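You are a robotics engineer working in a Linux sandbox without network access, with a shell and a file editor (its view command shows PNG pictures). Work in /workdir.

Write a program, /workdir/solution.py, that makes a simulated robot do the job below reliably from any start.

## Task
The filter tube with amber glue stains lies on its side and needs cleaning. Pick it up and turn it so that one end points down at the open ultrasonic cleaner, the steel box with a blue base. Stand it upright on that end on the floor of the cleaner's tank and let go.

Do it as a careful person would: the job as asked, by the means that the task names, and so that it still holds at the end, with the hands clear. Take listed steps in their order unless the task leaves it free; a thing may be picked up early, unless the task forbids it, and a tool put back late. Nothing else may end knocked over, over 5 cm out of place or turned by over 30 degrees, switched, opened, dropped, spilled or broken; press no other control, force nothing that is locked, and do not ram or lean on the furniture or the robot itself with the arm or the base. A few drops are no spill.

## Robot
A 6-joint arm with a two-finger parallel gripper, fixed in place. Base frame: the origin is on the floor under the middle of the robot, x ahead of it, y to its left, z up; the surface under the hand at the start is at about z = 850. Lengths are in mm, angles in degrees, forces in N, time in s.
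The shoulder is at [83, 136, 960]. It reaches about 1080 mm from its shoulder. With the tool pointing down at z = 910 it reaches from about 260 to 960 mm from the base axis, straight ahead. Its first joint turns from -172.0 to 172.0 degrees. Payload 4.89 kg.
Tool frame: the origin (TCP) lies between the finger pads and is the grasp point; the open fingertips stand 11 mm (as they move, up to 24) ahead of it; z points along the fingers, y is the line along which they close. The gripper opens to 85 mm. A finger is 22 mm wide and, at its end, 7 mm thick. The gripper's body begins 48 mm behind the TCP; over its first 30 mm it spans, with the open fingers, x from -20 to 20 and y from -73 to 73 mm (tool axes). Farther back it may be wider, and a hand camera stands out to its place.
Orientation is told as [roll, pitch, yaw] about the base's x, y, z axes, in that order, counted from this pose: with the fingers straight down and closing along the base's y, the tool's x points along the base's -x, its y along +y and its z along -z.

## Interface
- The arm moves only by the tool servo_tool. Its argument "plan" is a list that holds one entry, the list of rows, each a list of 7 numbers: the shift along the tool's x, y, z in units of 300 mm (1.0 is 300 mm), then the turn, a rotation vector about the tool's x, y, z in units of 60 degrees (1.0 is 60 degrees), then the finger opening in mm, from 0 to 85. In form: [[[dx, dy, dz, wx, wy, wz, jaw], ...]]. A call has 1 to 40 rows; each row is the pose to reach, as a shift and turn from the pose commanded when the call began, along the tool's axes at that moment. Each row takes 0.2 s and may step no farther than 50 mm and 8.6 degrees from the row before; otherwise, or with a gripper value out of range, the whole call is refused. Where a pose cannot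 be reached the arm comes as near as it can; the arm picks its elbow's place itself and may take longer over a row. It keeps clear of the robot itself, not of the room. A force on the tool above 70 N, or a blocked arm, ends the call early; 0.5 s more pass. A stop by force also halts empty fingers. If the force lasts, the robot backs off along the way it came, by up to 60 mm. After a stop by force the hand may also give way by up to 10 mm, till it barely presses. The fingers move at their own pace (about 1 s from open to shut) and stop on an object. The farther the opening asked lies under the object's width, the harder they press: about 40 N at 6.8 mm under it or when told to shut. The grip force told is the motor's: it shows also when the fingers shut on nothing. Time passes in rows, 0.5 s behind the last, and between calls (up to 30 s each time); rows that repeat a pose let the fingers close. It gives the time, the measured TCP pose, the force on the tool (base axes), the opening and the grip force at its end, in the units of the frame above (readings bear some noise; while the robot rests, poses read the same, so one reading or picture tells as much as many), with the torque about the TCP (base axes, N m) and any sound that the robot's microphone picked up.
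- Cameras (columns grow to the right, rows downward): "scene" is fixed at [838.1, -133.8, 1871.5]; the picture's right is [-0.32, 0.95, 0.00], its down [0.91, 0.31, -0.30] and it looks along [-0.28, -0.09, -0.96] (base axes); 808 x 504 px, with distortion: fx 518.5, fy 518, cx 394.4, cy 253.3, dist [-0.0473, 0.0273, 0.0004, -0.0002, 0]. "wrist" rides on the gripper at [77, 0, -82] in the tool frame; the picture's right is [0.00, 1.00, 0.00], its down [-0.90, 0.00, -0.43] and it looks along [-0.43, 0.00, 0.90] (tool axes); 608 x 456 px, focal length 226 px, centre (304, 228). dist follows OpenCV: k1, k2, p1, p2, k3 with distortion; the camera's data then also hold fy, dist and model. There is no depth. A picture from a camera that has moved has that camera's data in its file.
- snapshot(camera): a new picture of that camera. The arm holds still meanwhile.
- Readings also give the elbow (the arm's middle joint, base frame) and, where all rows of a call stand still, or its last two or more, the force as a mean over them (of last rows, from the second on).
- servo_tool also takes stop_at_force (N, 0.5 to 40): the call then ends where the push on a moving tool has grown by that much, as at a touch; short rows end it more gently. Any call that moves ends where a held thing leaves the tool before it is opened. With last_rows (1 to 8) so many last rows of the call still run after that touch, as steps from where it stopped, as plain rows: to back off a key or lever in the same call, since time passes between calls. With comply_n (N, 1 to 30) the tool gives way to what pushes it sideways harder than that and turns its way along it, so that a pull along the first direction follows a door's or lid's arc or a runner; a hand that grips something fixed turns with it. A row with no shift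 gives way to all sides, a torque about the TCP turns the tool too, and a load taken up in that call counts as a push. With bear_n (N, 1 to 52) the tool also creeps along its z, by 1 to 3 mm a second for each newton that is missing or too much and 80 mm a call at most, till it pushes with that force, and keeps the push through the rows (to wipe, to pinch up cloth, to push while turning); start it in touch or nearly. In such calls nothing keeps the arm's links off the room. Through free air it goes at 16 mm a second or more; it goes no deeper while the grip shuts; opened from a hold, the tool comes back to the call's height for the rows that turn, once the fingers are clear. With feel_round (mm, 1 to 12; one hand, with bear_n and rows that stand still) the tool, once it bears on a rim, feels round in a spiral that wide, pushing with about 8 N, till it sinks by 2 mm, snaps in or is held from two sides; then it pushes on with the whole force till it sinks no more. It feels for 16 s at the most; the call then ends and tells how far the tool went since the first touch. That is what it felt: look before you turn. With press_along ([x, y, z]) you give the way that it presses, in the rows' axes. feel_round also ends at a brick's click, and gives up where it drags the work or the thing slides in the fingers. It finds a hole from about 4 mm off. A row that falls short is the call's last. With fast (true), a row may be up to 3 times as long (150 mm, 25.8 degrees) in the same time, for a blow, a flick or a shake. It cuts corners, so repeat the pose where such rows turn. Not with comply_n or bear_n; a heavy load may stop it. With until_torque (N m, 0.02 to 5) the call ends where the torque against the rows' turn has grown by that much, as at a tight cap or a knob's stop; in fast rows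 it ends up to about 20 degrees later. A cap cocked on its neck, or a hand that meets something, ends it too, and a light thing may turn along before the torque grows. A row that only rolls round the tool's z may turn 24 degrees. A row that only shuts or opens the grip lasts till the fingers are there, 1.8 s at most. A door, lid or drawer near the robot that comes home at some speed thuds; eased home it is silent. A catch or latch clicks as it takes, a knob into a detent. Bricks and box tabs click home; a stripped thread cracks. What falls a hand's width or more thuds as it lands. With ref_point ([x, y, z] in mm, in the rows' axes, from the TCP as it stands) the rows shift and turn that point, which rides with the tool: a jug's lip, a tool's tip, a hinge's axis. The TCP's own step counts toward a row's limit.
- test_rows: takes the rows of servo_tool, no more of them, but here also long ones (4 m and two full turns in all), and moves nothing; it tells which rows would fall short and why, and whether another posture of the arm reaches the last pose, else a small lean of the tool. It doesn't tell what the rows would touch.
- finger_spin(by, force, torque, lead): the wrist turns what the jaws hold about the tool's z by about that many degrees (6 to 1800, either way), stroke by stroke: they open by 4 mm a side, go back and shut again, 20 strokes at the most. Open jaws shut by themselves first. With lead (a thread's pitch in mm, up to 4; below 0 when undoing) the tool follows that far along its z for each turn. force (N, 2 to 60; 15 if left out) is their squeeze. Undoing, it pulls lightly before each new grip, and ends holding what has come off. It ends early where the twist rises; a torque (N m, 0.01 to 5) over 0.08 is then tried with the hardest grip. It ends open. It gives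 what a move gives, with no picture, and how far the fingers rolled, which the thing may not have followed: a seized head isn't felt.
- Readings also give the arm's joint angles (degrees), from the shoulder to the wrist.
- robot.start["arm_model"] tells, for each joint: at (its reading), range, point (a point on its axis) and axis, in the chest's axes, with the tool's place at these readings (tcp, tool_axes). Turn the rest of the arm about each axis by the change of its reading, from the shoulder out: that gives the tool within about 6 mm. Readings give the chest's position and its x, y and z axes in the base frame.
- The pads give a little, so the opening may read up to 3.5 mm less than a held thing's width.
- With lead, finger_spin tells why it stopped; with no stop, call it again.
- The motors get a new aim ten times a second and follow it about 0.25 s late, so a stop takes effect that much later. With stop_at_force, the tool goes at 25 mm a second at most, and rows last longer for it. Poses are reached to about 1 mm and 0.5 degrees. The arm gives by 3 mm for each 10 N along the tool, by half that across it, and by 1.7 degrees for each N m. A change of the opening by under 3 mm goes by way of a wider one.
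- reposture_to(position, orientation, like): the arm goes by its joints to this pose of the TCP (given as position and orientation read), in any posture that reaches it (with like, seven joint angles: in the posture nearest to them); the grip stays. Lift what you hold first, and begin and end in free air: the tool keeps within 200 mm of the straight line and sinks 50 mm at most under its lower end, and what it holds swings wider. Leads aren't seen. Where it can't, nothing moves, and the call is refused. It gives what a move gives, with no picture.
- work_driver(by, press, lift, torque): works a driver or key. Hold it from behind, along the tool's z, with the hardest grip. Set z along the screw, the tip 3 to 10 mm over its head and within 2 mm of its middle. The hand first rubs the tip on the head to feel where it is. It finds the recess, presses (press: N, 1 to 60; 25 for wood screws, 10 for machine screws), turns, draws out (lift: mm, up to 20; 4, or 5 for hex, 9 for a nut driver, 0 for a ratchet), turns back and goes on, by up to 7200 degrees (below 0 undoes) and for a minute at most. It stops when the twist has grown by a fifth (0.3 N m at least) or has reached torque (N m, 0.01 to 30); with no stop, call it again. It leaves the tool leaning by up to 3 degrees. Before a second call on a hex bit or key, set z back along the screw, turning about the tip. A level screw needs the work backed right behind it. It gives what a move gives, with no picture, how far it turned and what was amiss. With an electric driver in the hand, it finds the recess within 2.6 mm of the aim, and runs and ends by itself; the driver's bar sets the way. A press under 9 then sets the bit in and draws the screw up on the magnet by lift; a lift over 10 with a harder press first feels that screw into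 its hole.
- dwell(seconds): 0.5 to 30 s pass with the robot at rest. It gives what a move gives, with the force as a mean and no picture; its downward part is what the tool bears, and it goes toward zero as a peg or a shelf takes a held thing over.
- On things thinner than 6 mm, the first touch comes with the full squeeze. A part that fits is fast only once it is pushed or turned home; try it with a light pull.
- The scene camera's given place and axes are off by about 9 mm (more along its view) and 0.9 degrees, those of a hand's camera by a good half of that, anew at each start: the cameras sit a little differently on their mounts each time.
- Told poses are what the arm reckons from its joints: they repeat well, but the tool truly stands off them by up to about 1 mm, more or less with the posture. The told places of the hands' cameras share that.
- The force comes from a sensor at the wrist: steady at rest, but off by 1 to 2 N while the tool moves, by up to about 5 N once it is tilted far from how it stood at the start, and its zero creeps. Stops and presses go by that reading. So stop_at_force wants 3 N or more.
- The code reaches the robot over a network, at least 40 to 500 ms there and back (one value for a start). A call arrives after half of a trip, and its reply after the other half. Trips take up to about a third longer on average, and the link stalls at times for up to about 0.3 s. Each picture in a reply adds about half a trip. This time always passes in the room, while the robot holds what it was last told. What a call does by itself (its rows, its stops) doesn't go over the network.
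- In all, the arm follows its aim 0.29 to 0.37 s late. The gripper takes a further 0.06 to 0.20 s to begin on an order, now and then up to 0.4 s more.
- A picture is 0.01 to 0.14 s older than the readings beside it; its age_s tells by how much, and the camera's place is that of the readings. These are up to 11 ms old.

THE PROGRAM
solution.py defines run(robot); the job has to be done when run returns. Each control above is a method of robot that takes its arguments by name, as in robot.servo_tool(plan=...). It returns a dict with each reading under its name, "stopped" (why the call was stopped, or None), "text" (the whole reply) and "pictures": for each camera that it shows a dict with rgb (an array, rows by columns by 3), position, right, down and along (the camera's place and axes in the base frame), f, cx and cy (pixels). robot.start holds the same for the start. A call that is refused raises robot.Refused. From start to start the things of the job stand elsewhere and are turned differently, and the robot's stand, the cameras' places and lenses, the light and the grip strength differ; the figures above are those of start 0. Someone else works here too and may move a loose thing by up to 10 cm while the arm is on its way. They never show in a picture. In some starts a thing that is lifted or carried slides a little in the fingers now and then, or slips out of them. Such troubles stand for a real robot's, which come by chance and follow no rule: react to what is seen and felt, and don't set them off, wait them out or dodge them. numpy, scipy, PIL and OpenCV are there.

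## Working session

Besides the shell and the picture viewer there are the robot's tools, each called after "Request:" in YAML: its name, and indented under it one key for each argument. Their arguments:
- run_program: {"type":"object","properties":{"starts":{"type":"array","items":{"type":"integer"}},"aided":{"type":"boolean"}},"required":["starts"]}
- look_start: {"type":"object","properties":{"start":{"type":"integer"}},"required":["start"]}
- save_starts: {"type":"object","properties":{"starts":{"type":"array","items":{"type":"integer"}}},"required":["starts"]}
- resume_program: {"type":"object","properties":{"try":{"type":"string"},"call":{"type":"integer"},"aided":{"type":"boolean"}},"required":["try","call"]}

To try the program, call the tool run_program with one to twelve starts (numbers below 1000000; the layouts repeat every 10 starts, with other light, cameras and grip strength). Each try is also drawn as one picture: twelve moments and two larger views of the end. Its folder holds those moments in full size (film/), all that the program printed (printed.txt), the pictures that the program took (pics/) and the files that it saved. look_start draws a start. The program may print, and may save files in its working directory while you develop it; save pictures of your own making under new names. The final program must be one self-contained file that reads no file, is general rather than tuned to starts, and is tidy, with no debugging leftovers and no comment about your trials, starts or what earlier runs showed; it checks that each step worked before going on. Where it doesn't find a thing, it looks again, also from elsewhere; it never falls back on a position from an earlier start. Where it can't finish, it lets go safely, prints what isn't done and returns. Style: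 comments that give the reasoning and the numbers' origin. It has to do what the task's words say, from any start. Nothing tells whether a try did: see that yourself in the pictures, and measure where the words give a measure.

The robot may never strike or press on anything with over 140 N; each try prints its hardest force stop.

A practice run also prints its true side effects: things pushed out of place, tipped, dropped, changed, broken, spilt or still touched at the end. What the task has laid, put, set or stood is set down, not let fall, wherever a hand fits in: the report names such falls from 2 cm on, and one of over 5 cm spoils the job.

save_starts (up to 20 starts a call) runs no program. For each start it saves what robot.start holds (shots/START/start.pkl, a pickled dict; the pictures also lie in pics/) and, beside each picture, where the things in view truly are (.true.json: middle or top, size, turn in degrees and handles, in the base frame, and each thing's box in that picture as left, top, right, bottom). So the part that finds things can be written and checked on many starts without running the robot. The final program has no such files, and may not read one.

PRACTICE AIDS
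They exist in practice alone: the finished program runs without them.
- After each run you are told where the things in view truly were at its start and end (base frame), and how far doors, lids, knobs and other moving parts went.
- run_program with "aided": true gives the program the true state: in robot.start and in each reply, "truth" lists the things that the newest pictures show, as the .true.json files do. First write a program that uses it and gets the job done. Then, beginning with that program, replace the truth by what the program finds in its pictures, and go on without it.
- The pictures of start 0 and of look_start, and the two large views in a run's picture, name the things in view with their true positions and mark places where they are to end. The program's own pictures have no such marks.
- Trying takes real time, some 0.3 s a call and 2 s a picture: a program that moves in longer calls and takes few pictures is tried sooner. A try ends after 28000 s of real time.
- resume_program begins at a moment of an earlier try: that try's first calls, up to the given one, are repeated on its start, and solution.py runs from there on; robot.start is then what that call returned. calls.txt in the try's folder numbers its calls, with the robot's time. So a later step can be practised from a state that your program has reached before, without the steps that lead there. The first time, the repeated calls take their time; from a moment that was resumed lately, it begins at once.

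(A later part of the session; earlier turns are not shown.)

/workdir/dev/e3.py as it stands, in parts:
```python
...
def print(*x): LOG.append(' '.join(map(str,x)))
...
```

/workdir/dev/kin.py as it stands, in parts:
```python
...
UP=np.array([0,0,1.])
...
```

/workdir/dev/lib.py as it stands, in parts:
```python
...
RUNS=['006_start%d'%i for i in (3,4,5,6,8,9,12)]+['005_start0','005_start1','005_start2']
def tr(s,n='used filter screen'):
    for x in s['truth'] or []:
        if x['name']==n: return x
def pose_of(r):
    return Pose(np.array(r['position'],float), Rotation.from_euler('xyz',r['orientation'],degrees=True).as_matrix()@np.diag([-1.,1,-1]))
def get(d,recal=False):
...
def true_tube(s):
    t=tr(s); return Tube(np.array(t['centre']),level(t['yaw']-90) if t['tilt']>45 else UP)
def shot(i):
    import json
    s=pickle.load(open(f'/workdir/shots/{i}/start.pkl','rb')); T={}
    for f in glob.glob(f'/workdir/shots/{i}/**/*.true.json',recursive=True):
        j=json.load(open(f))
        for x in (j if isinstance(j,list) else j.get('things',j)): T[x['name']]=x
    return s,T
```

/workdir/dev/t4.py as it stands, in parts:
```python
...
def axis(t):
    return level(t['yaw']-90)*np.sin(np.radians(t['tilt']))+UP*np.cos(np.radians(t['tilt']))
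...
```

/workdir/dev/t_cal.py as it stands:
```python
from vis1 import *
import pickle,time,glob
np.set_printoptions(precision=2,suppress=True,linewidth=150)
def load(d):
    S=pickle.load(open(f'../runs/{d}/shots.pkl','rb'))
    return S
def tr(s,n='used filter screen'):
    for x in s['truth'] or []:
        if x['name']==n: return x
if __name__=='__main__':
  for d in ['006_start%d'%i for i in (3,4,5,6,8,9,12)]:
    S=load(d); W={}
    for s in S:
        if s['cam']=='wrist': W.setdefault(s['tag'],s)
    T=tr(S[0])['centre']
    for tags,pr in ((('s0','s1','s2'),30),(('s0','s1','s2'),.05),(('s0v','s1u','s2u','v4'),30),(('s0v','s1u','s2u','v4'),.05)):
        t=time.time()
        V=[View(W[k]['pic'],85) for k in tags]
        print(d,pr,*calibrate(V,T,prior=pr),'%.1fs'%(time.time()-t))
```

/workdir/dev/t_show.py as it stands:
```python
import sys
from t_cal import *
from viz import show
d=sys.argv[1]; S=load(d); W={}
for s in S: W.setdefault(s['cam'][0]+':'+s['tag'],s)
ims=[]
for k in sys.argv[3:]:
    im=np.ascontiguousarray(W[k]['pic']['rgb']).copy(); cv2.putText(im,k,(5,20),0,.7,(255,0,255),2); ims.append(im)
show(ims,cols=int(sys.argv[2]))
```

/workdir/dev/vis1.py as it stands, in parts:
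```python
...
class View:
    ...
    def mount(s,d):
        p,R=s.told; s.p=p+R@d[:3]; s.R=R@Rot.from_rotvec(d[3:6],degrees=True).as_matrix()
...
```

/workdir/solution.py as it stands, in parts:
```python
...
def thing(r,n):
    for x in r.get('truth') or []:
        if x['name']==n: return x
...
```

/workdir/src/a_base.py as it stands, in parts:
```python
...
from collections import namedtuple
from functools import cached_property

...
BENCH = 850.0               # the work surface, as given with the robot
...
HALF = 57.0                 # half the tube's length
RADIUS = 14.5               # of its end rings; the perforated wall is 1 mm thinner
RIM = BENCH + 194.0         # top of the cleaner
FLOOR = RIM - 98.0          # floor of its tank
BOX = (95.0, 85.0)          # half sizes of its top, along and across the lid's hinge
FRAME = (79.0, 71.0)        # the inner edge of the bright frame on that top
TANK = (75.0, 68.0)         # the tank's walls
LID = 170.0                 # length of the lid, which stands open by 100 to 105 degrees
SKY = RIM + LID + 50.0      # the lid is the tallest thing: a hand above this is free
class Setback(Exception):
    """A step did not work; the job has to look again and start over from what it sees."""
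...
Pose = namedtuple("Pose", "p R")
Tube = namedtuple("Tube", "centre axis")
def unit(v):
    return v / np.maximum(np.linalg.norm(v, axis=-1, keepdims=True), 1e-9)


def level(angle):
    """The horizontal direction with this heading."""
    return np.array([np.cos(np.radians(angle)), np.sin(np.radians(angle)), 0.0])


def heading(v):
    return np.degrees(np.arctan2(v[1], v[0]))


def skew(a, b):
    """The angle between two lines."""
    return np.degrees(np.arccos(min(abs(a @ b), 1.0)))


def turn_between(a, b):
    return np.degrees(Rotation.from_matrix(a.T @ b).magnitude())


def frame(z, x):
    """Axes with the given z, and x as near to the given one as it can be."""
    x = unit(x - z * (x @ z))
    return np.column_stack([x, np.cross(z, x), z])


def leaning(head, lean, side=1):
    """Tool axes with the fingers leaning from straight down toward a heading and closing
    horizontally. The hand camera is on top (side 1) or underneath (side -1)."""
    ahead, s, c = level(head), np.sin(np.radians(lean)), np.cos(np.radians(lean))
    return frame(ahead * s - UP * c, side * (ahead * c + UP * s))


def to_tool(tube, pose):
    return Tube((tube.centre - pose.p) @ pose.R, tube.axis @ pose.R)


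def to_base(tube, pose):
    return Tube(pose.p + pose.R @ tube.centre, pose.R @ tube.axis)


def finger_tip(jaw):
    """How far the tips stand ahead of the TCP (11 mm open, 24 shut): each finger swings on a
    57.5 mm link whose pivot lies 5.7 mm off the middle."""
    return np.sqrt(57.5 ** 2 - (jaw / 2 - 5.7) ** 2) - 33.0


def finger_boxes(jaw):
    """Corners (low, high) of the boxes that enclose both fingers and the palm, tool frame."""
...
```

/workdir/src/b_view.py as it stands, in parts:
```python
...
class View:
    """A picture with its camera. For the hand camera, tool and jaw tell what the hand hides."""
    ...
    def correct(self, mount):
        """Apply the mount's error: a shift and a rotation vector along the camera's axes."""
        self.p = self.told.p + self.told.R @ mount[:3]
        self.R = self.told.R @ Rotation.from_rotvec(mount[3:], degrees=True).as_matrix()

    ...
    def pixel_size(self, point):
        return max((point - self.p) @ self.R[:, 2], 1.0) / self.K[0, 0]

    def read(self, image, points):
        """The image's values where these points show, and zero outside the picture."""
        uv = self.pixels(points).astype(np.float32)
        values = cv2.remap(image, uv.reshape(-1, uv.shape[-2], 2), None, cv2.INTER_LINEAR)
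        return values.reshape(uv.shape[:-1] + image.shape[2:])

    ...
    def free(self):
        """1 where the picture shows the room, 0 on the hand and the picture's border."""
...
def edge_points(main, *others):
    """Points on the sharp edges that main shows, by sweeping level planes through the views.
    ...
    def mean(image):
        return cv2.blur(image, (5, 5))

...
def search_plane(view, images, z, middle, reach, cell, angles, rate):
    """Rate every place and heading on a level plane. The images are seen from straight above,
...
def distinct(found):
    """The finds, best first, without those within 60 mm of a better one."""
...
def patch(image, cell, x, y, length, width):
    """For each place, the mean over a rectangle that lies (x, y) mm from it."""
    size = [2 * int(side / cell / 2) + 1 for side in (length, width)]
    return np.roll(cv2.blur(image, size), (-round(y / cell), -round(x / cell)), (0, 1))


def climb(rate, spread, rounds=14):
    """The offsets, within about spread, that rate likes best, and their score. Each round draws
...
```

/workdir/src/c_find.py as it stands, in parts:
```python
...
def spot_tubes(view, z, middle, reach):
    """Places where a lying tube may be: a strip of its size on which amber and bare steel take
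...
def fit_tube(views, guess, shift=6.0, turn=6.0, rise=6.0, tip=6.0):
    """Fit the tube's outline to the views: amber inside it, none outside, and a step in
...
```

```bash
cd /workdir/src; cat >> c_find.py <<'E'


def skin(centres, axes, spins):
    """Points on the wall of each held tube, on the side toward the hand camera (tool frame)."""
    along, around = [g.ravel() for g in np.meshgrid(np.arange(-55.0, 56, 2), np.arange(-60.0, 61, 10))]
    sideways = unit((0, 1, 0) - axes * axes[:, 1:2])
    front = np.cross(sideways, axes)
    front *= np.sign(front @ (1, 0, -1))[:, None]
    angle = np.radians(around + spins[:, None])[..., None]
    return (centres[:, None] + along[:, None] * axes[:, None]
            + (RADIUS - 1) * (np.cos(angle) * front[:, None] + np.sin(angle) * sideways[:, None]))


def follow_slide(before, held, now):
    """Where the tube sits in the hand in the view now, given where it sat in the view before.
    The glue's pattern is matched, as it looks the same in any light and before any background.
    Gives the tube in the tool frame and the pattern's correlation."""
    def pattern(view, points):
        image = np.dstack([np.minimum(view.amber, 0.5), view.free() * (view.grey > 25)])
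        return np.moveaxis(view.read(image, points @ view.tool.R.T + view.tool.p), -1, 0)

    def tubes(x):
        # Between the pads it can slide in their plane, pivot on them, and spin a little.
        turn = Rotation.from_rotvec(np.outer(x[:, 2], (0, 1, 0)), degrees=True)
        return turn.apply(held.centre - pads) + pads + x[:, [0, 4, 1]], turn.apply(held.axis)

    def rate(x):
        values, visible = pattern(now, skin(*tubes(x), x[:, 3]))
        weight = visible * known
        share = weight.sum(1, keepdims=True) + 1e-6
        a, b = [v - (weight * v).sum(1, keepdims=True) / share for v in (model, values)]
        alike = (weight * a * b).sum(1) / np.sqrt((weight * a * a).sum(1) * (weight * b * b).sum(1) + 1e-6)
        return alike * np.minimum(share[:, 0] / (0.6 * known.sum() + 1e-6), 1)

    pads = np.array([0.0, 0.0, 13.0])
    model, known = pattern(before, skin(held.centre[None], held.axis[None], np.zeros(1)))
    x, score = max((climb(rate, np.array([2, 2, 3, 2, 0.3]) * wide, 16) for wide in (1, 5)),
                   key=lambda result: result[1])
    centres, axes = tubes(x[None])
    return Tube(centres[0], axes[0]), score


# ---------------------------------------------------------------- finding the cleaner

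Cleaner = namedtuple("Cleaner", "centre yaw")   # middle of its top; the lid is at yaw + 90


def spot_cleaners(view, middle, reach):
    """Places where the cleaner may be: a frame of its size at its height that is brighter than
    the tank's walls within it and, mostly, than what lies outside it."""
    cell = 4.0

    def rate(shade, free):
        total = 0
        for k, step in enumerate([(1, 0), (0, 1)]):
            rise = np.roll(shade, -1, 1 - k) - np.roll(shade, 1, 1 - k)
            rise = np.clip(rise / 0.25, -1, 1) * (cv2.erode(free, np.ones((3, 3))) > 0.99)
            size = (1, 130) if k == 0 else (145, 1)
            for sign in (-1, 1):
                inner, outer = [sign * patch(rise, cell, *(sign * half[k] * np.array(step)), *size)
                                for half in (FRAME, BOX)]
                total = total + inner / 6 - outer / 12
        return total

    return search_plane(view, (view.shade, view.free()), RIM, middle, reach, cell,
                        range(0, 180, 4), rate)


def fit_cleaner(views, guess, shift=5.0, turn=3.0):
    """Fit the frame's edges to the views. Gives the cleaner and a score."""
    def sides(half, grow):
        run = np.linspace(-1, 1, 20)[:, None] * (np.array(half) - 14)
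        return np.vstack([run * np.eye(2)[1 - k] + sign * (half[k] + grow) * np.eye(2)[k]
                          for k in (0, 1) for sign in (-1, 1)])

    def placed(x, local):
        spot = (local @ (1, 1j)) * np.exp(1j * np.radians(guess.yaw + x[:, 2:])) + x[:, :1] + 1j * x[:, 1:2]
        return guess.centre + np.stack([spot.real, spot.imag, 0 * spot.real], -1)

    def rate(x):
        total, count = 0.0, 0.0
        for view, image in zip(views, layers):
            px = max(view.pixel_size(guess.centre), 1.0)
            for half, onto, weight in ((FRAME, 1, 2), (BOX, -1, 1)):
                for off in (0.8 * px, 2 * px):
                    bright, dark = [view.read(image, placed(x, sides(half, sign * onto * off)))
                                    for sign in (1, -1)]
                    seen = weight * bright[..., 1] * dark[..., 1]
                    total += (seen * np.tanh((bright[..., 0] - dark[..., 0]) / 0.3)).sum(1)
                    count += seen.sum(1)
        return total / np.maximum(count, 160 * len(views))

    layers = [np.dstack([view.shade, view.free()]) for view in views]
    x, score = climb(rate, (shift, shift, turn), 10)
    return Cleaner(guess.centre + (x[0], x[1], 0), guess.yaw + x[2]), score


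def cleaner_axes(cleaner):
    return np.column_stack([level(cleaner.yaw), level(cleaner.yaw + 90), UP])


def turn_to_lid(cleaner, points):
    """The frame looks the same turned by half a turn; the lid's edges above it tell which way
    it stands. Gives None where they don't."""
    x, y, z = ((points - cleaner.centre) @ cleaner_axes(cleaner)).T
    votes = [np.sum((z > 40) & (abs(x) < BOX[0] + 15) & (abs(sign * y - BOX[1] - 0.22 * z) < 20))
             for sign in (1, -1)]
    if max(votes) < 20 + 3 * min(votes):
        return None
    return Cleaner(cleaner.centre, cleaner.yaw + 180 * (votes[1] > votes[0]))
E
cd ../dev; cat > t9.py <<'E'
from lib import *
for i in range(20):
    s,T=shot(i); c=T.get('ultrasonic cleaner'); out=[]
    for cam in ('scene','wrist'):
        v=View(s['pictures'][cam]) if cam=='scene' else View(s['pictures'][cam],pose_of(s),85); t=time.time()
        F=spot_cleaners(v,np.array([450,100,0]),800)
        out+=[cam,'%.1fs'%(time.time()-t),[(round(f[0],2),int(np.linalg.norm((f[1]-c['centre'])[:2])) if c else None) for f in F[:3]],c and (F[0][2]-c['yaw']+90)%180-90]
    print(i,*out)
for d in RUNS:
    W,x=get(d); out=[]
    c=[tr(s,'ultrasonic cleaner') for s in W.values() if tr(s,'ultrasonic cleaner')][0]; C=np.array([*c['centre'][:2],1044])
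    for k in ('w:c0','w:c1','w:check','w:pre','w:over'):
        if k not in W: continue
        v=W[k]['v']
        if k in('w:pre','w:over'): F=[(0,C+(3,-3,0),c['yaw']+2),(0,)]
        else: F=spot_cleaners(v,C,400)
        cl,sc=fit_cleaner([v],Cleaner(F[0][1],F[0][2]))
        out.append('%s %.2f/%.2f [%.1f %.1f %.1f] %.2f'%(k[2:],F[0][0],F[1][0],*(cl.centre-C)[:2],(cl.yaw-c['yaw']+90)%180-90,sc))
    print(d[-2:],*out)
E
python t9.py; cat > t10.py <<'E'
from lib import *
for d in RUNS:
    W,x=get(d); out=[]
    if 'w:over' not in W: continue
    g=W['w:gripped']; h=to_tool(true_tube(g),g['v'].tool); h=Tube(h.centre*(1,0,1),unit(h.axis*(1,0,1)*np.sign(h.axis[0])))
    for k in ('w:lifted','w:lifted+','w:pre','w:over','w:in'):
        if k not in W or not tr(W[k]): continue
        t=time.time(); n,sc=follow_slide(g['v'],h,W[k]['v']); b=to_base(n,W[k]['v'].tool); T=tr(W[k])
        out.append('%s %s %.0f/%d %.2f'%(k[2:],(b.centre-T['centre']).round(1),skew(b.axis,UP),T['tilt'],sc))
    print(d[-2:],*out,'%.1fs'%(time.time()-t))
E
python t10.py
```

```text
0 scene 0.2s [(0.77, 2), (0.5, 386), (0.49, 392)] 1.0 wrist 0.2s [(0.34, 205), (0.31, 259), (0.31, 181)] -71.0
1 scene 0.2s [(0.89, None), (0.44, None), (0.41, None)] None wrist 0.2s [(0.36, None), (0.33, None), (0.32, None)] None
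2 scene 0.2s [(0.91, 25), (0.49, 296), (0.47, 286)] -1.0 wrist 0.2s [(0.35, 190), (0.33, 253), (0.31, 394)] 35.0
3 scene 0.2s [(0.91, 6), (0.45, 461), (0.42, 427)] -1.0 wrist 0.2s [(0.4, 311), (0.38, 182), (0.32, 174)] 83.0
4 scene 0.2s [(0.9, None), (0.42, None), (0.41, None)] None wrist 0.2s [(0.39, None), (0.37, None), (0.35, None)] None
5 scene 0.2s [(0.88, None), (0.46, None), (0.45, None)] None wrist 0.2s [(0.42, None), (0.34, None), (0.31, None)] None
6 scene 0.2s [(0.74, None), (0.44, None), (0.44, None)] None wrist 0.2s [(0.49, None), (0.42, None), (0.31, None)] None
7 scene 0.2s [(0.93, 1), (0.44, 206), (0.42, 165)] -1.0 wrist 0.2s [(0.38, 239), (0.35, 320), (0.32, 181)] -85.0
8 scene 0.2s [(0.97, None), (0.48, None), (0.42, None)] None wrist 0.2s [(0.4, None), (0.36, None), (0.35, None)] None
9 scene 0.2s [(0.88, 7), (0.43, 431), (0.38, 63)] 1.0 wrist 0.2s [(0.45, 28), (0.33, 143), (0.32, 197)] 89.0
10 scene 0.2s [(0.96, 10), (0.49, 66), (0.48, 373)] 1.0 wrist 0.2s [(0.34, 7), (0.34, 249), (0.34, 415)] 1.0
11 scene 0.2s [(0.99, None), (0.51, None), (0.49, None)] None wrist 0.2s [(0.34, None), (0.33, None), (0.28, None)] None
12 scene 0.2s [(0.98, 15), (0.51, 61), (0.48, 444)] -1.0 wrist 0.2s [(0.75, 6), (0.45, 112), (0.42, 182)] -1.0
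13 scene 0.2s [(0.96, 23), (0.44, 152), (0.43, 427)] -2.0 wrist 0.2s [(0.3, 218), (0.3, 525), (0.29, 497)] -90.0
14 scene 0.2s [(0.89, None), (0.45, None), (0.43, None)] None wrist 0.2s [(0.43, None), (0.35, None), (0.32, None)] None
15 scene 0.2s [(0.77, 30), (0.5, 421), (0.41, 417)] 0.0 wrist 0.2s [(0.34, 7), (0.33, 375), (0.33, 174)] 0.0
16 scene 0.2s [(0.87, None), (0.47, None), (0.4, None)] None wrist 0.2s [(0.31, None), (0.3, None), (0.27, None)] None
17 scene 0.2s [(0.92, 5), (0.5, 68), (0.48, 198)] -1.0 wrist 0.2s [(0.39, 28), (0.38, 227), (0.33, 366)] -89.0
18 scene 0.2s [(0.79, None), (0.48, None), (0.43, None)] None wrist 0.2s [(0.33, None), (0.31, None), (0.31, None)] None
19 scene 0.2s [(0.9, None), (0.45, None), (0.43, None)] None wrist 0.2s [(0.34, None), (0.31, None), (0.29, None)] None
t3 c0 0.60/0.35 [-4.8 -0.0 0.9] 0.52 c1 0.80/0.41 [-2.2 -0.3 0.4] 0.54
t4 c0 0.87/0.35 [-4.5 -0.7 -0.0] 0.74 c1 0.89/0.38 [-1.7 -0.3 -0.0] 0.58 check 0.88/0.43 [-1.7 -1.1 -0.0] 0.66 pre 0.00/0.00 [-1.3 -0.1 0.1] 0.56 over 0.00/0.00 [-4.1 -2.4 -0.1] 0.52
t5 c0 0.50/0.45 [-3.4 0.6 0.1] 0.39 c1 0.82/0.37 [-1.3 1.6 -0.5] 0.56
t6 c0 0.83/0.42 [-3.0 -3.0 -0.3] 0.73 c1 0.94/0.52 [-1.6 -1.1 -0.5] 0.63
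t8 c0 0.81/0.41 [-1.9 -1.2 -0.6] 0.80 c1 1.00/0.51 [-1.1 -0.1 -0.8] 0.71 check 0.82/0.53 [0.4 0.1 -0.8] 0.56 pre 0.00/0.00 [0.6 0.5 -0.8] 0.51 over 0.00/0.00 [-0.5 -2.0 -0.3] 0.53
t9 c0 0.53/0.49 [-0.9 -1.4 -0.3] 0.44 c1 0.72/0.38 [0.1 -1.3 -1.3] 0.46 check 0.68/0.44 [-0.6 -1.6 0.5] 0.50 pre 0.00/0.00 [-2.7 4.2 -0.7] 0.44 over 0.00/0.00 [-3.0 -4.1 -0.7] 0.51
12 c0 0.71/0.43 [-3.0 -1.0 -0.3] 0.54 c1 0.63/0.44 [-3.9 -2.6 -0.6] 0.43
t0 c0 0.83/0.49 [-2.0 0.6 -0.6] 0.67 c1 0.86/0.39 [-0.2 0.9 -0.3] 0.58 check 0.66/0.41 [-1.1 2.8 -0.1] 0.48 over 0.00/0.00 [-2.4 -3.2 0.5] 0.46
t1 c0 0.76/0.42 [-2.1 -0.0 0.4] 0.61 c1 0.85/0.39 [-0.2 0.5 0.5] 0.56 check 0.82/0.42 [0.3 -1.0 0.4] 0.55 over 0.00/0.00 [-2.1 -2.2 0.9] 0.52
t2 c0 0.77/0.44 [-2.0 -0.8 0.0] 0.59 c1 0.63/0.41 [-2.3 -2.3 -0.3] 0.46 check 0.78/0.45 [3.6 3.5 -0.1] 0.47 over 0.00/0.00 [7.4 1.2 -1.0] 0.37
t4 lifted [-0.6  0.5 -0.1] 90/90 1.00 lifted+ [-0.5  0.3 -0.4] 90/90 1.00 pre [-0.1  0.8 -0.5] 25/25 0.96 over [ 0.8  1.5 -1.1] 1/1 0.93 in [6.  6.3 4. ] 18/1 0.44 0.4s
t8 lifted [-0.2 -0.2  0.2] 90/90 1.00 lifted+ [-1.2 -0.  -0.1] 90/90 0.99 pre [-0.6  1.5 -0.1] 26/25 0.95 over [-0.8  1.5 -0.2] 1/0 0.91 in [-0.6 28.9  9. ] 31/0 0.42 0.4s
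t9 lifted [-0.8  0.  -0.3] 90/90 1.00 lifted+ [ 0.1 -0.1 -0.4] 90/90 1.00 pre [-0.1  1.4  0.7] 15/15 0.97 over [-0.6  1.1  0. ] 10/10 0.95 in [-1.7  3.8 15. ] 60/8 0.19 0.4s
t0 lifted [-6.4 -6.3 -0.5] 90/90 1.00 lifted+ [-6.1 -5.7 -0.5] 90/90 0.99 over [-5.1  4.9  0.1] 1/8 0.94 in [-6.2  4.2  0. ] 1/8 0.71 0.4s
t1 lifted [-0.1  0.1 -0.1] 90/90 1.00 lifted+ [ 0.1 -0.  -0.2] 90/90 0.99 over [0.6 0.2 0.3] 0/0 0.91 in [ 5.2 -3.   1.7] 13/0 0.38 0.4s
t2 lifted [-0.5  0.1 -0.6] 90/90 1.00 lifted+ [-0.5 -0.8 -0. ] 90/90 0.99 over [-0.  -0.7  0.1] 1/0 0.97 in [-1.8 -1.7  1.7] 0/0 0.37 0.5s
```

```bash
cd /workdir/dev
python t_show.py 005_start0 3 w:v5 w:at w:gripped w:lifted w:over w:in; cat > t11.py <<'E'
from lib import *
for dz in (0,-2,-4,-6):
  E=[]
  for d in RUNS:
    W,x=get(d)
    c=[tr(s,'ultrasonic cleaner') for s in W.values() if tr(s,'ultrasonic cleaner')][0]; C=np.array([*c['centre'][:2],1044+dz])
    for k in ('w:c0','w:c1','w:pre','w:over'):
        if k not in W or (d=='005_start2' and k=='w:over'): continue
        v=W[k]['v']
        cl,sc=fit_cleaner([v],Cleaner(C+(3,-3,0),c['yaw']+2)); e=cl.centre-C
        E.append((k,e@unit((C-v.p)*(1,1,0)),np.linalg.norm(e),sc))
  for k in ('w:c0','w:c1','w:pre','w:over'): print(dz,k,np.array([e[1:] for e in E if e[0]==k]).mean(0),end=' | ')
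  print()
E
python t11.py
```

```text
0 w:c0 [-3.01  3.04  0.6 ] | 0 w:c1 [-1.54  1.98  0.55] | 0 w:pre [0.08 2.37 0.5 ] | 0 w:over [-3.63  3.78  0.51] | 
-2 w:c0 [-1.45  1.61  0.64] | -2 w:c1 [-1.23  1.88  0.6 ] | -2 w:pre [0.99 2.2  0.59] | -2 w:over [-0.54  2.35  0.56] | 
-4 w:c0 [0.05 0.96 0.66] | -4 w:c1 [-0.43  2.05  0.63] | -4 w:pre [1.64 2.65 0.64] | -4 w:over [2.42 3.36 0.6 ] | 
-6 w:c0 [1.64 1.79 0.67] | -6 w:c1 [-0.09  1.91  0.65] | -6 w:pre [2.46 3.15 0.66] | -6 w:over [5.53 5.76 0.57] | 
```

View /tmp/z.png

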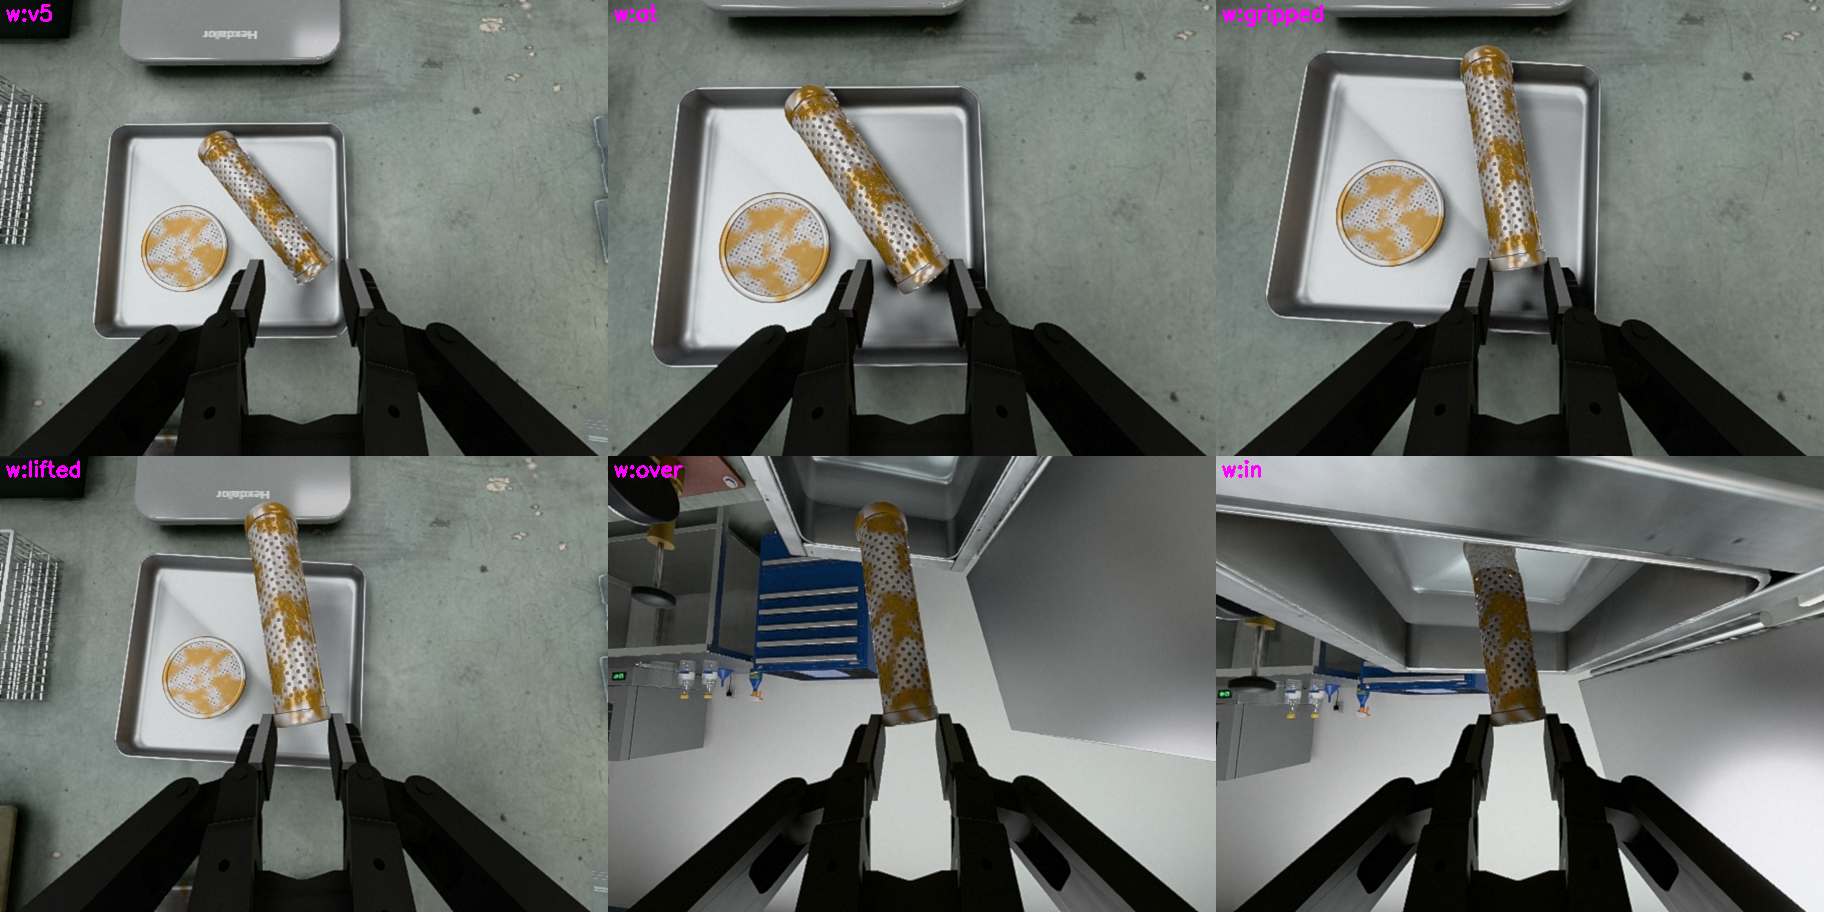

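```bash
cd /workdir/src; python - <<'E'
s=open('c_find.py').read()
s=s.replace("return search_plane(view, (view.shade, view.free()), RIM, middle, reach, cell,\n                        range(0, 180, 4), rate)",
"return search_plane(view, (view.shade, view.free()), RIM - BEVEL, middle, reach, cell,\n                        range(0, 180, 4), rate)")
s=s.replace("return guess.centre + np.stack([spot.real, spot.imag, 0 * spot.real], -1)","return middle + np.stack([spot.real, spot.imag, 0 * spot.real], -1)")
s=s.replace("    layers = [np.dstack([view.shade, view.free()]) for view in views]\n    x, score = climb(rate, (shift, shift, turn), 10)\n    return Cleaner(guess.centre + (x[0], x[1], 0), guess.yaw + x[2]), score",
"    middle = np.array([*guess.centre[:2], RIM - BEVEL])\n    layers = [np.dstack([view.shade, view.free()]) for view in views]\n    x, score = climb(rate, (shift, shift, turn), 10)\n    return Cleaner(middle + (x[0], x[1], BEVEL), guess.yaw + x[2]), score")
a=s.index('def skin(')
s=s[:a]+'''def is_blotched(view, tube):
    """Whether the side toward the camera shows both glue and bare steel, in both its halves."""
    amber, free = view.read(np.dstack([view.amber, view.free()]), skin(
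        tube.centre[None], tube.axis[None], view.p, np.zeros(1)))[0].T
    halves = [part[seen > 0.5] for part, seen in zip(np.array_split(amber, 2), np.array_split(free, 2))]
    return (all(len(part) > 20 and np.mean(part < 0.15) > 0.1 for part in halves)
            and np.mean(np.concatenate(halves) > 0.2) > 0.15)


def off_axis(points, tube):
    """Each point's distance from the tube's axis, taken between its ends."""
    along = np.clip((points - tube.centre) @ tube.axis, -HALF, HALF)
    return np.linalg.norm(points - tube.centre - along[:, None] * tube.axis, axis=1)


def guess_tubes(view, points, near):
    """Tubes of any tilt that may explain the amber points around a place, from random pairs."""
    amber = view.read(cv2.dilate(view.amber, np.ones((5, 5))), points[None, :32000])[0]
    points = points[:32000][amber > 0.2]
    points = points[np.linalg.norm((points - near)[:, :2], axis=1) < 130]
    # The points lie on the wall: the axis is about 12 mm farther from the camera.
    cores = points + 12 * unit(points - view.p)
    found = []
    for a, b in np.random.default_rng(0).choice(cores, (300, 2)) if len(cores) > 20 else []:
        if 25 < np.linalg.norm(a - b) < 2 * HALF:
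            own = cores[off_axis(cores, Tube((a + b) / 2, unit(a - b))) < RADIUS]
            axis = np.linalg.svd(own - own.mean(0), full_matrices=False)[2][0]
            axis *= 1 if axis[2] > 0 else -1
            low, high = np.percentile((own - own.mean(0)) @ axis, (2, 98))
            # Where part of it is hidden, it is the lower end that lies in or under something.
            middle = high - HALF if axis[2] > 0.5 else (low + high) / 2
            found.append((len(own) * (high - low), own.mean(0) + middle * axis, axis))
    return [Tube(centre, axis) for _, centre, axis in distinct(found)[:3]]


'''+s[a:]
s=s.replace('''def skin(centres, axes, spins):
    """Points on the wall of each held tube, on the side toward the hand camera (tool frame)."""
    along, around = [g.ravel() for g in np.meshgrid(np.arange(-55.0, 56, 2), np.arange(-60.0, 61, 10))]
    sideways = unit((0, 1, 0) - axes * axes[:, 1:2])
    front = np.cross(sideways, axes)
    front *= np.sign(front @ (1, 0, -1))[:, None]
''','''def skin(centres, axes, eye, spins):
    """Points on each tube's wall, from end to end, on the side toward the eye."""
    along, around = np.mgrid[-55:56:2, -60:61:10].reshape(2, -1)
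    sideways = unit(np.cross(axes, eye - centres))
    front = np.cross(sideways, axes)
''')
s=s.replace("skin(*tubes(x), x[:, 3])","skin(*tubes(x), eye, x[:, 3])").replace("skin(held.centre[None], held.axis[None], np.zeros(1))","skin(held.centre[None], held.axis[None], eye, np.zeros(1))")
s=s.replace("    pads = np.array([0.0, 0.0, 13.0])\n","    pads = np.array([0.0, 0.0, 13.0])\n    eye = (before.p - before.tool.p) @ before.tool.R\n")
open('c_find.py','w').write(s)
s=open('a_base.py').read()
s=s.replace("TANK = (75.0","BEVEL = 3.0                 # the frame's edges show this far under its top\nTANK = (75.0")
open('a_base.py','w').write(s)
E
cat > d_arm.py <<'E'


# ---------------------------------------------------------------- the arm and the room

class Arm:
    """Kinematics of the six joints, with the lengths taken from the robot's own model. The
    elbow stays up and the wrist stays on the side on which it starts."""

    def __init__(self, start):
        model, used = start["arm_model"], [0, 1, 3, 4, 5, 6]     # the model's third joint is fixed
        points = np.array(model["point"], float)[used] + start["chest position"]
        axes = np.array(model["axis"], float)[used]
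        tcp = np.array(model["tcp"], float) + start["chest position"]
        self.limits = np.array(model["range"], float)[used].T
        self.base = np.array([*points[0, :2], points[1, 2]])
        self.upper, self.fore = np.linalg.norm(np.cross(np.diff(points[1:4], axis=0), axes[1]), axis=1)
        self.offset = (points[4] - points[0]) @ axes[1]
        self.link, self.hand = (points[4] - tcp) @ axes[4], (tcp - points[4]) @ axes[5]

    def posture(self, q):
        """The tool's pose, and points along the middle of the links from the elbow on."""
        ahead, left, a = level(q[0]), level(q[0] + 90), np.radians(q)
        elbow = self.base + self.upper * (ahead * np.sin(a[1]) + UP * np.cos(a[1]))
        first = elbow + self.fore * (ahead * np.sin(a[1] + a[2]) + UP * np.cos(a[1] + a[2]))
        link = ahead * np.cos(a[1] + a[2] - a[3]) - UP * np.sin(a[1] + a[2] - a[3])
        z = left * np.cos(a[4]) + np.cross(left, link) * np.sin(a[4])
        x = -link * np.cos(a[5]) - np.cross(z, link) * np.sin(a[5])
        second = first + self.offset * left
        third = second + self.link * link
        # The wrists' housings stand out 15 to 20 mm behind their joints.
        spine = [(elbow + 7 * left, first + 7 * left, 20), (first - 15 * left, second, 6),
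                 (second - 20 * link, third, 5), (third - 20 * z, third + 75 * z, 4)]
        return Pose(third + self.hand * z, frame(z, x)), np.vstack([np.linspace(*s) for s in spine])

    def joints(self, pose, margin=1.5):
        """The joint angles for a pose, or None if it is out of reach or near a limit."""
        x, z = pose.R[:, 0], pose.R[:, 2]
        wrist = pose.p - self.hand * z - self.base
        if np.hypot(*wrist[:2]) < self.offset + 50:
            return None
        turn = heading(wrist) - np.degrees(np.arcsin(self.offset / np.hypot(*wrist[:2])))
        ahead, left = level(turn), level(turn + 90)
        link = unit(np.cross(z, left))
        out, up = (wrist - self.link * link) @ np.column_stack([ahead, UP])
        cosine = (out ** 2 + up ** 2 - self.upper ** 2 - self.fore ** 2) / (2 * self.upper * self.fore)
        # A straight elbow and a straight wrist are singular: stay 8 margins off them.
        if max(abs(cosine), abs(z @ left)) > np.cos(np.radians(8 * max(margin, 0))):
            return None
        elbow = np.arccos(cosine)
        lift = np.arctan2(out, up) - np.arctan2(self.fore * np.sin(elbow), self.upper + self.fore * cosine)
        q = np.degrees([np.radians(turn), lift, elbow, lift + elbow + np.arctan2(link[2], link @ ahead),
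                        np.arccos(z @ left), np.arctan2(-x @ np.cross(z, link), -x @ link)])
        return q if np.all((q > self.limits[0] + margin) & (q < self.limits[1] - margin)) else None


def box_points(low, high, step=9.0):
    ticks = [np.linspace(a, b, int(np.ceil(abs(b - a) / step)) + 1) for a, b in zip(low, high)]
    points = np.stack(np.meshgrid(*ticks), -1).reshape(-1, 3)
    return points[((points == low) | (points == high)).any(1)]


def tube_points(tube):
    axes = frame(tube.axis, UP if abs(tube.axis[2]) < 0.9 else level(0))
    return np.array([tube.centre + axes @ (RADIUS * level(angle) + along * UP)
                     for angle in range(0, 360, 30) for along in np.linspace(-HALF, HALF, 15)])


@lru_cache
def hand_points(jaw):
    """Points on the fingertips and points on the rest of the hand, in the tool frame. Behind
    the fingers come the gripper's round base, a box on its back and the camera on its stalk."""
    boxes = finger_boxes(jaw)
    tips = [box_points(*box, 5.0) for box in boxes[[0, 1, 4, 5]]]
    rest = [box_points(*box) for box in boxes[[2, 3, 6, 7]]]
    rest.append(np.array([38 * level(a) - z * UP for a in range(0, 360, 15) for z in range(88, 150, 10)]))
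    rest += [box_points((-58, -18, -125), (-34, 18, -87)), box_points((37, -7, -128), (68, 7, -103))]
    camera = Rotation.from_euler("y", -25.5, degrees=True).apply(box_points((-14,) * 3, (14,) * 3, 5.0))
    return np.vstack(tips), np.vstack(rest + [camera + (81, 0, -101)])


class Room:
    """A height map of the bench: everything under a seen point counts as solid. The cleaner's
    bright steel gives few points, so it is drawn in from its sizes."""

    CELL = 2.5
    SPAN = 1250.0       # half the map's side, beyond the arm's reach
    RADII = np.array([0, 2.5, 5, 7.5, 10, 15, 20, 30, 40, 50, 60, 70, 80])

    def __init__(self, points, cleaner, ground=BENCH):
        if cleaner is not None:
            points = np.vstack([points, self.cleaner_points(cleaner)])
        height = np.full((int(2 * self.SPAN / self.CELL) + 1,) * 2, ground, np.float32)
        np.maximum.at(height, self.cells(points), points[:, 2])
        # Layer k holds the highest thing within RADII[k] of each place.
        layers = [height]
        for step in np.diff(self.RADII):
            size = 2 * int(step / self.CELL) + 1
            layers.append(cv2.dilate(layers[-1], cv2.getStructuringElement(
                cv2.MORPH_ELLIPSE if size > 3 or len(layers) % 2 else cv2.MORPH_RECT, (size, size))))
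        self.layers = np.dstack(layers)

    @staticmethod
    def cleaner_points(cleaner):
        x, y = np.mgrid[-BOX[0]:BOX[0] + 1, -BOX[1]:BOX[1] + 55].reshape(2, -1)
        z = np.where((abs(x) < TANK[0]) & (abs(y) < TANK[1]), FLOOR - RIM, 0.0)
        # At its steepest, 100 degrees, the lid rises by 5.7 mm for each mm from 6 mm before its hinge.
        z = np.where(y > BOX[1] - 6, np.minimum(8 + 5.7 * (y - BOX[1] + 6), LID + 3), z)
        return cleaner.centre + np.column_stack([x, y, z]) @ cleaner_axes(cleaner).T

    def cells(self, points):
        index = np.clip(points[:, :2] + self.SPAN, 0, 2 * self.SPAN) / self.CELL
        return tuple(np.rint(index).astype(int).T)

    def height(self, points):
        return self.layers[self.cells(points)][:, 0]

    def clearance(self, points):
        """The least distance of the points from anything, up to 80; negative inside something."""
        above = (points[:, 2:] - self.layers[self.cells(points)]).min(0)
        if above[0] < 0:
            return float(above[0])
        across = (self.RADII + np.r_[0, self.RADII[:-1]]) / 2
        return float(min(np.hypot(across, np.maximum(above, 0)).min(), self.RADII[-1]))


def around_cleaner(points, cleaner):
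    """Which points may belong to the cleaner or its lid."""
    x, y, z = ((points - cleaner.centre) @ cleaner_axes(cleaner)).T
    return (abs(x) < BOX[0] + 15) & (y > -BOX[1] - 15) & (y < BOX[1] + np.where(z > 0, 75, 15))
E
cat > e_plan.py <<'E'


# ---------------------------------------------------------------- planning

JAW = 40.0          # opening to straddle the tube; a wider one would not fit between it and a wall
RELEASE = 52.0      # opening to let go, with 11 mm to each side
BITE = 13.0         # how far a pad's corner reaches past the tube's axis: 1.5 mm off the ground
HOVER = 40.0        # this far over the grasp the fingertips are clear of the tube
OVER = RIM - FLOOR + 27.0   # this far over its place the tube's foot is clear of the rim
LINK = 48.0         # radius of the arm's links

Grasp = namedtuple("Grasp", "pose held final")


def raised(pose, height):
    return Pose(pose.p + height * UP, pose.R)


class Planner:
    """Finds poses and routes that the arm reaches and that keep clear of the room."""

    def __init__(self, start):
        self.arm = Arm(start)
        tool = reading(start)
        self.camera = (start["pictures"]["wrist"]["position"] - tool.p) @ tool.R
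        # Until the cleaner is known, all the space in which its lid might stand counts as taken.
        self.room = Room(np.zeros((0, 3)), None, RIM + LID)

    def gap_at(self, q, body):
        """The clearance of the arm and of the body, which rides on the tool, in this posture."""
        pose, spine = self.arm.posture(q)
        points = body @ pose.R.T + pose.p
        to_forearm = np.linalg.norm(points[::7, None] - spine[:20:2], axis=2).min()
        return min(self.room.clearance(points), self.room.clearance(spine) - LINK, to_forearm - LINK)

    def gap(self, poses, body):
        """The least clearance over these poses; minus infinity if one is out of reach."""
        postures = [self.arm.joints(pose) for pose in poses]
        if any(q is None for q in postures):
            return -np.inf
        return min(self.gap_at(q, body) for q in postures)

    def route(self, start, goal, body):
        """Postures that lead from start to goal: straight in the joints if that is clear, else
        over a raised or a random posture. None if there is no such way."""
        first, last = self.arm.joints(start, -5), self.arm.joints(goal)
        if first is None or last is None:
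            return None
        wanted = min(30, self.gap_at(first, body) - 2, self.gap_at(last, body) - 2)
        random = np.random.default_rng(0)
        ways = [[]] + [[self.arm.joints(raised(pose, height)) for pose in ends]
                       for height in (80, 160, 240) for ends in ([start], [goal], [start, goal])]
        ways += [[first + (last - first) * random.uniform(0.1, 0.9, 6) + random.normal(0, 5 + k / 10, 6)]
                 for k in range(400)]
        for way in ways:
            if any(q is None for q in way):
                continue
            # A posture counts only if it is the one that the arm would take for its own pose.
            found = [self.arm.joints(self.arm.posture(q)[0]) for q in way]
            if any(f is None or abs(f - q).max() > 1 for f, q in zip(found, way)):
                continue
            path = np.vstack([np.linspace(a, b, int(abs(b - a).max() / 1.5) + 2)[1:]
                              for a, b in zip([first] + way, way + [last])])
            if all(self.gap_at(q, body) >= wanted for q in random.permutation(path)):
                return path
        return None

    def lookout(self, target, height, turn, lean, shifts, body):
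        """Poses with the camera about this high over the target, which then shows above the
        fingers, and moved by each of the shifts. The hand's heading is turned from the way
        away from the robot. Where that can't be had, the nearest thing to it that can."""
        outward = heading(target - self.arm.base)
        choices = itertools.product(range(0, 301, 30), (0, 40, -40, 80, 160), (0, 10, 20), (0, 20, -20, 45, -45))
        for back, higher, more, aside in sorted(
                choices, key=lambda c: c[0] + 0.8 * abs(c[1]) + 2 * c[2] + 1.2 * abs(c[3])):
            R = leaning(outward + turn + aside, lean + more)
            # The camera looks 25 degrees behind the fingers; the free part of its picture is
            # centred 17 degrees ahead of that.
            ahead = height * np.tan(np.radians(lean - 8)) * level(outward + turn + aside)
            eye = target + (height + higher) * UP - ahead - back * level(outward)
            poses = [Pose(eye + shift - R @ self.camera, R) for shift in shifts]
            if self.gap(poses, body) >= 25:
                return poses
        raise Setback("the hand camera can't get a view of the place")

    def place(self, held, cleaner, heads=range(0, 360, 15)):
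        """The pose that stands the held tube on the tank's floor with the most room for the
        hand and arm, and that clearance. The tube keeps 18 mm from the walls."""
        body = np.vstack(hand_points(RELEASE))
        best = (-np.inf, -np.inf, None)
        for head in heads:
            R = frame(-UP, level(head)) @ frame(held.axis, UP).T
            for ahead, aside in itertools.product((0, 12, 24, 34), (0, -16, 16)):
                shift = ahead * level(head) + aside * level(head + 90)
                if np.any(abs(shift @ cleaner_axes(cleaner))[:2] > np.array(TANK) - RADIUS - 18):
                    continue
                pose = Pose(cleaner.centre + shift + (FLOOR + HALF - RIM) * UP - R @ held.centre, R)
                if any(self.arm.joints(raised(pose, h), 3) is None for h in (0, OVER)):
                    break
                # The lid is nearest on the way down, so the way counts too.
                gap = self.gap([raised(pose, h) for h in (0, OVER / 2, OVER)], body)
                score = min(gap, 15) - 0.05 * np.linalg.norm(shift) - 0.01 * abs(
                    self.arm.joints(pose)[4] - 90)
                best = max(best, (score, gap, pose), key=lambda b: b[0])
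        return best[2], best[1]

    def grasps(self, tube, angles, offsets):
        """Clear grasps as (score, pose, tube in the tool frame), best first. The fingers make
        one of the angles with the tube, and hold it at one of the offsets behind its middle."""
        tips, rest = hand_points(JAW)
        found = []
        for axis, angle, side in itertools.product((tube.axis, -tube.axis), angles, (1, -1)):
            lying = abs(axis[2]) < 0.98
            # The last joint has a gap in its range. A hand turned by 8 degrees gets past it,
            # and the pads then turn the tube into line as they shut.
            for twist in (0, 4, -4, 8, -8) if lying else range(0, 360, 20):
                lean = 90 - angle + np.degrees(np.arcsin(axis[2]))
                R = leaning(heading(axis) + twist, lean, side)
                along = unit(axis - R[:, 1] * (axis @ R[:, 1]))
                back = unit(along * (along @ R[:, 2]) - R[:, 2])
                corner = finger_tip(2 * RADIUS) * abs(R[:, 2] @ back) + 11 * abs(R[:, 0] @ back)
                for offset in offsets if abs(lean) < 65 else ():
                    grip = tube.centre - offset * axis
                    pose = Pose(grip + (corner - BITE) * back, R)
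                    gap = self.gap([pose, raised(pose, HOVER), raised(pose, 120)], rest)
                    # The map is only good to some mm, so the tips are tried at half their depth;
                    # the rest of the way is felt.
                    tip_gap = self.room.clearance(tips @ R.T + raised(pose, 9).p)
                    if gap > 3 and tip_gap > -2:
                        score = min(gap, 15) + min(tip_gap, 5) + 2 * side - 0.6 * lying * abs(twist)
                        found.append((score - 0.3 * abs(angle - angles[0]) - 0.1 * abs(offset - offsets[0]),
                                      pose, to_tool(Tube(grip + offset * along, along), pose)))
        return sorted(found, key=lambda f: -f[0])

    def final_grasp(self, tube, cleaner):
        """A grasp with which the tube can be stood in the tank, or None. Its top will stand only
        16 mm above the rim, so it is held near that end, by fingers that come from the side."""
        gaps, best = {}, (-np.inf, None)
        for score, pose, held in self.grasps(tube, (58, 54, 62, 66, 48), (42, 46)):
            if score + 10 <= best[0]:
                break
            kind = tuple(np.round(held.centre))
            if kind not in gaps:
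                gaps[kind] = self.place(held, cleaner, cleaner.yaw + np.arange(0, 360, 15))[1]
            if gaps[kind] > 3:
                best = max(best, (score + min(gaps[kind], 10), Grasp(pose, held, True)), key=lambda b: b[0])
        return best[1]

    def any_grasp(self, tube):
        """A grasp that serves to move the tube to a better place, or None."""
        found = self.grasps(tube, (90, 75, 60, 40, 20), (0, 20, 35, 45))
        return Grasp(*found[0][1:], False) if found else None

    def lay_down(self, held, home, cleaner):
        """A pose that lays the held tube on clear ground near where it first lay, such that it
        can be taken up for the tank from there; None if there is none."""
        body = hand_points(JAW)[1]
        spots = [np.array([x, y, 0.0]) for x in range(-160, 161, 20) for y in range(-160, 161, 20)]
        tried = 0
        for spot, turn in sorted(itertools.product(spots, range(-90, 90, 15)),
                                 key=lambda c: np.linalg.norm(c[0]) + 1.5 * abs(c[1])):
            tube = Tube(home.centre + spot, level(heading(home.axis) + turn))
            # Leave a lane for the fingers on each side.
            lane = np.vstack([tube_points(tube) + y * np.cross(UP, tube.axis) for y in (-20, 0, 20)])
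            if self.room.clearance(lane + 6 * UP) < 0:
                continue
            for sign in (1, -1):
                # The closing line stays level, with the fingers above the tube.
                R = frame(sign * tube.axis, -UP) @ frame(held.axis, UP).T
                pose = Pose(tube.centre - R @ held.centre, R)
                if self.gap([pose, raised(pose, 120)], body) > 5:
                    tried += 1
                    if tried > 6 or self.final_grasp(tube, cleaner) is not None:
                        return pose
        return None
E
cat > f_job.py <<'E'


# ---------------------------------------------------------------- moving

def reading(reply):
    turn = Rotation.from_euler("xyz", reply["orientation"], degrees=True).as_matrix()
    return Pose(np.array(reply["position"], float), turn @ np.diag([-1.0, 1.0, -1.0]))


class Hand:
    """Moves the tool and takes pictures. Rows count from the pose last commanded, kept as aim."""

    def __init__(self, robot):
        self.robot, self.reply = robot, robot.start
        self.aim, self.jaw = reading(robot.start), 85.0
        self.mount = np.zeros(6)

    @property
    def pose(self):
        return reading(self.reply)

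    @property
    def holds(self):
        """The tube reads 28.5 mm; the pads may give by 3.5."""
        return self.jaw == 0 and 23 < self.reply["width"] < 33

    def follow(self, poses, **options):
        """Go through the poses; False if the robot stopped on the way."""
        for first in range(0, len(poses), 40):
            part = poses[first:first + 40]
            rows = [[*((p - self.aim.p) @ self.aim.R / 300).tolist(),
                     *(Rotation.from_matrix(self.aim.R.T @ R).as_rotvec(degrees=True) / 60).tolist(),
                     self.jaw] for p, R in part]
            self.reply = self.robot.servo_tool(plan=[rows], **options)
            short = np.linalg.norm(self.pose.p - part[-1].p) > 12 or turn_between(self.pose.R, part[-1].R) > 4
            if self.reply["stopped"] or short:
                self.aim = self.pose
                return False
            self.aim = part[-1]
        return True

    def line(self, goal, step=25.0, touch=None):
        """Go straight to the goal, by step mm a row; with touch, only until that force is felt."""
        start = self.aim
        turn = Rotation.from_matrix(start.R.T @ goal.R).as_rotvec()
        rows = int(max(np.linalg.norm(goal.p - start.p) / step, np.degrees(np.linalg.norm(turn)) / 6)) + 1
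        poses = [Pose(start.p + t * (goal.p - start.p), start.R @ Rotation.from_rotvec(t * turn).as_matrix())
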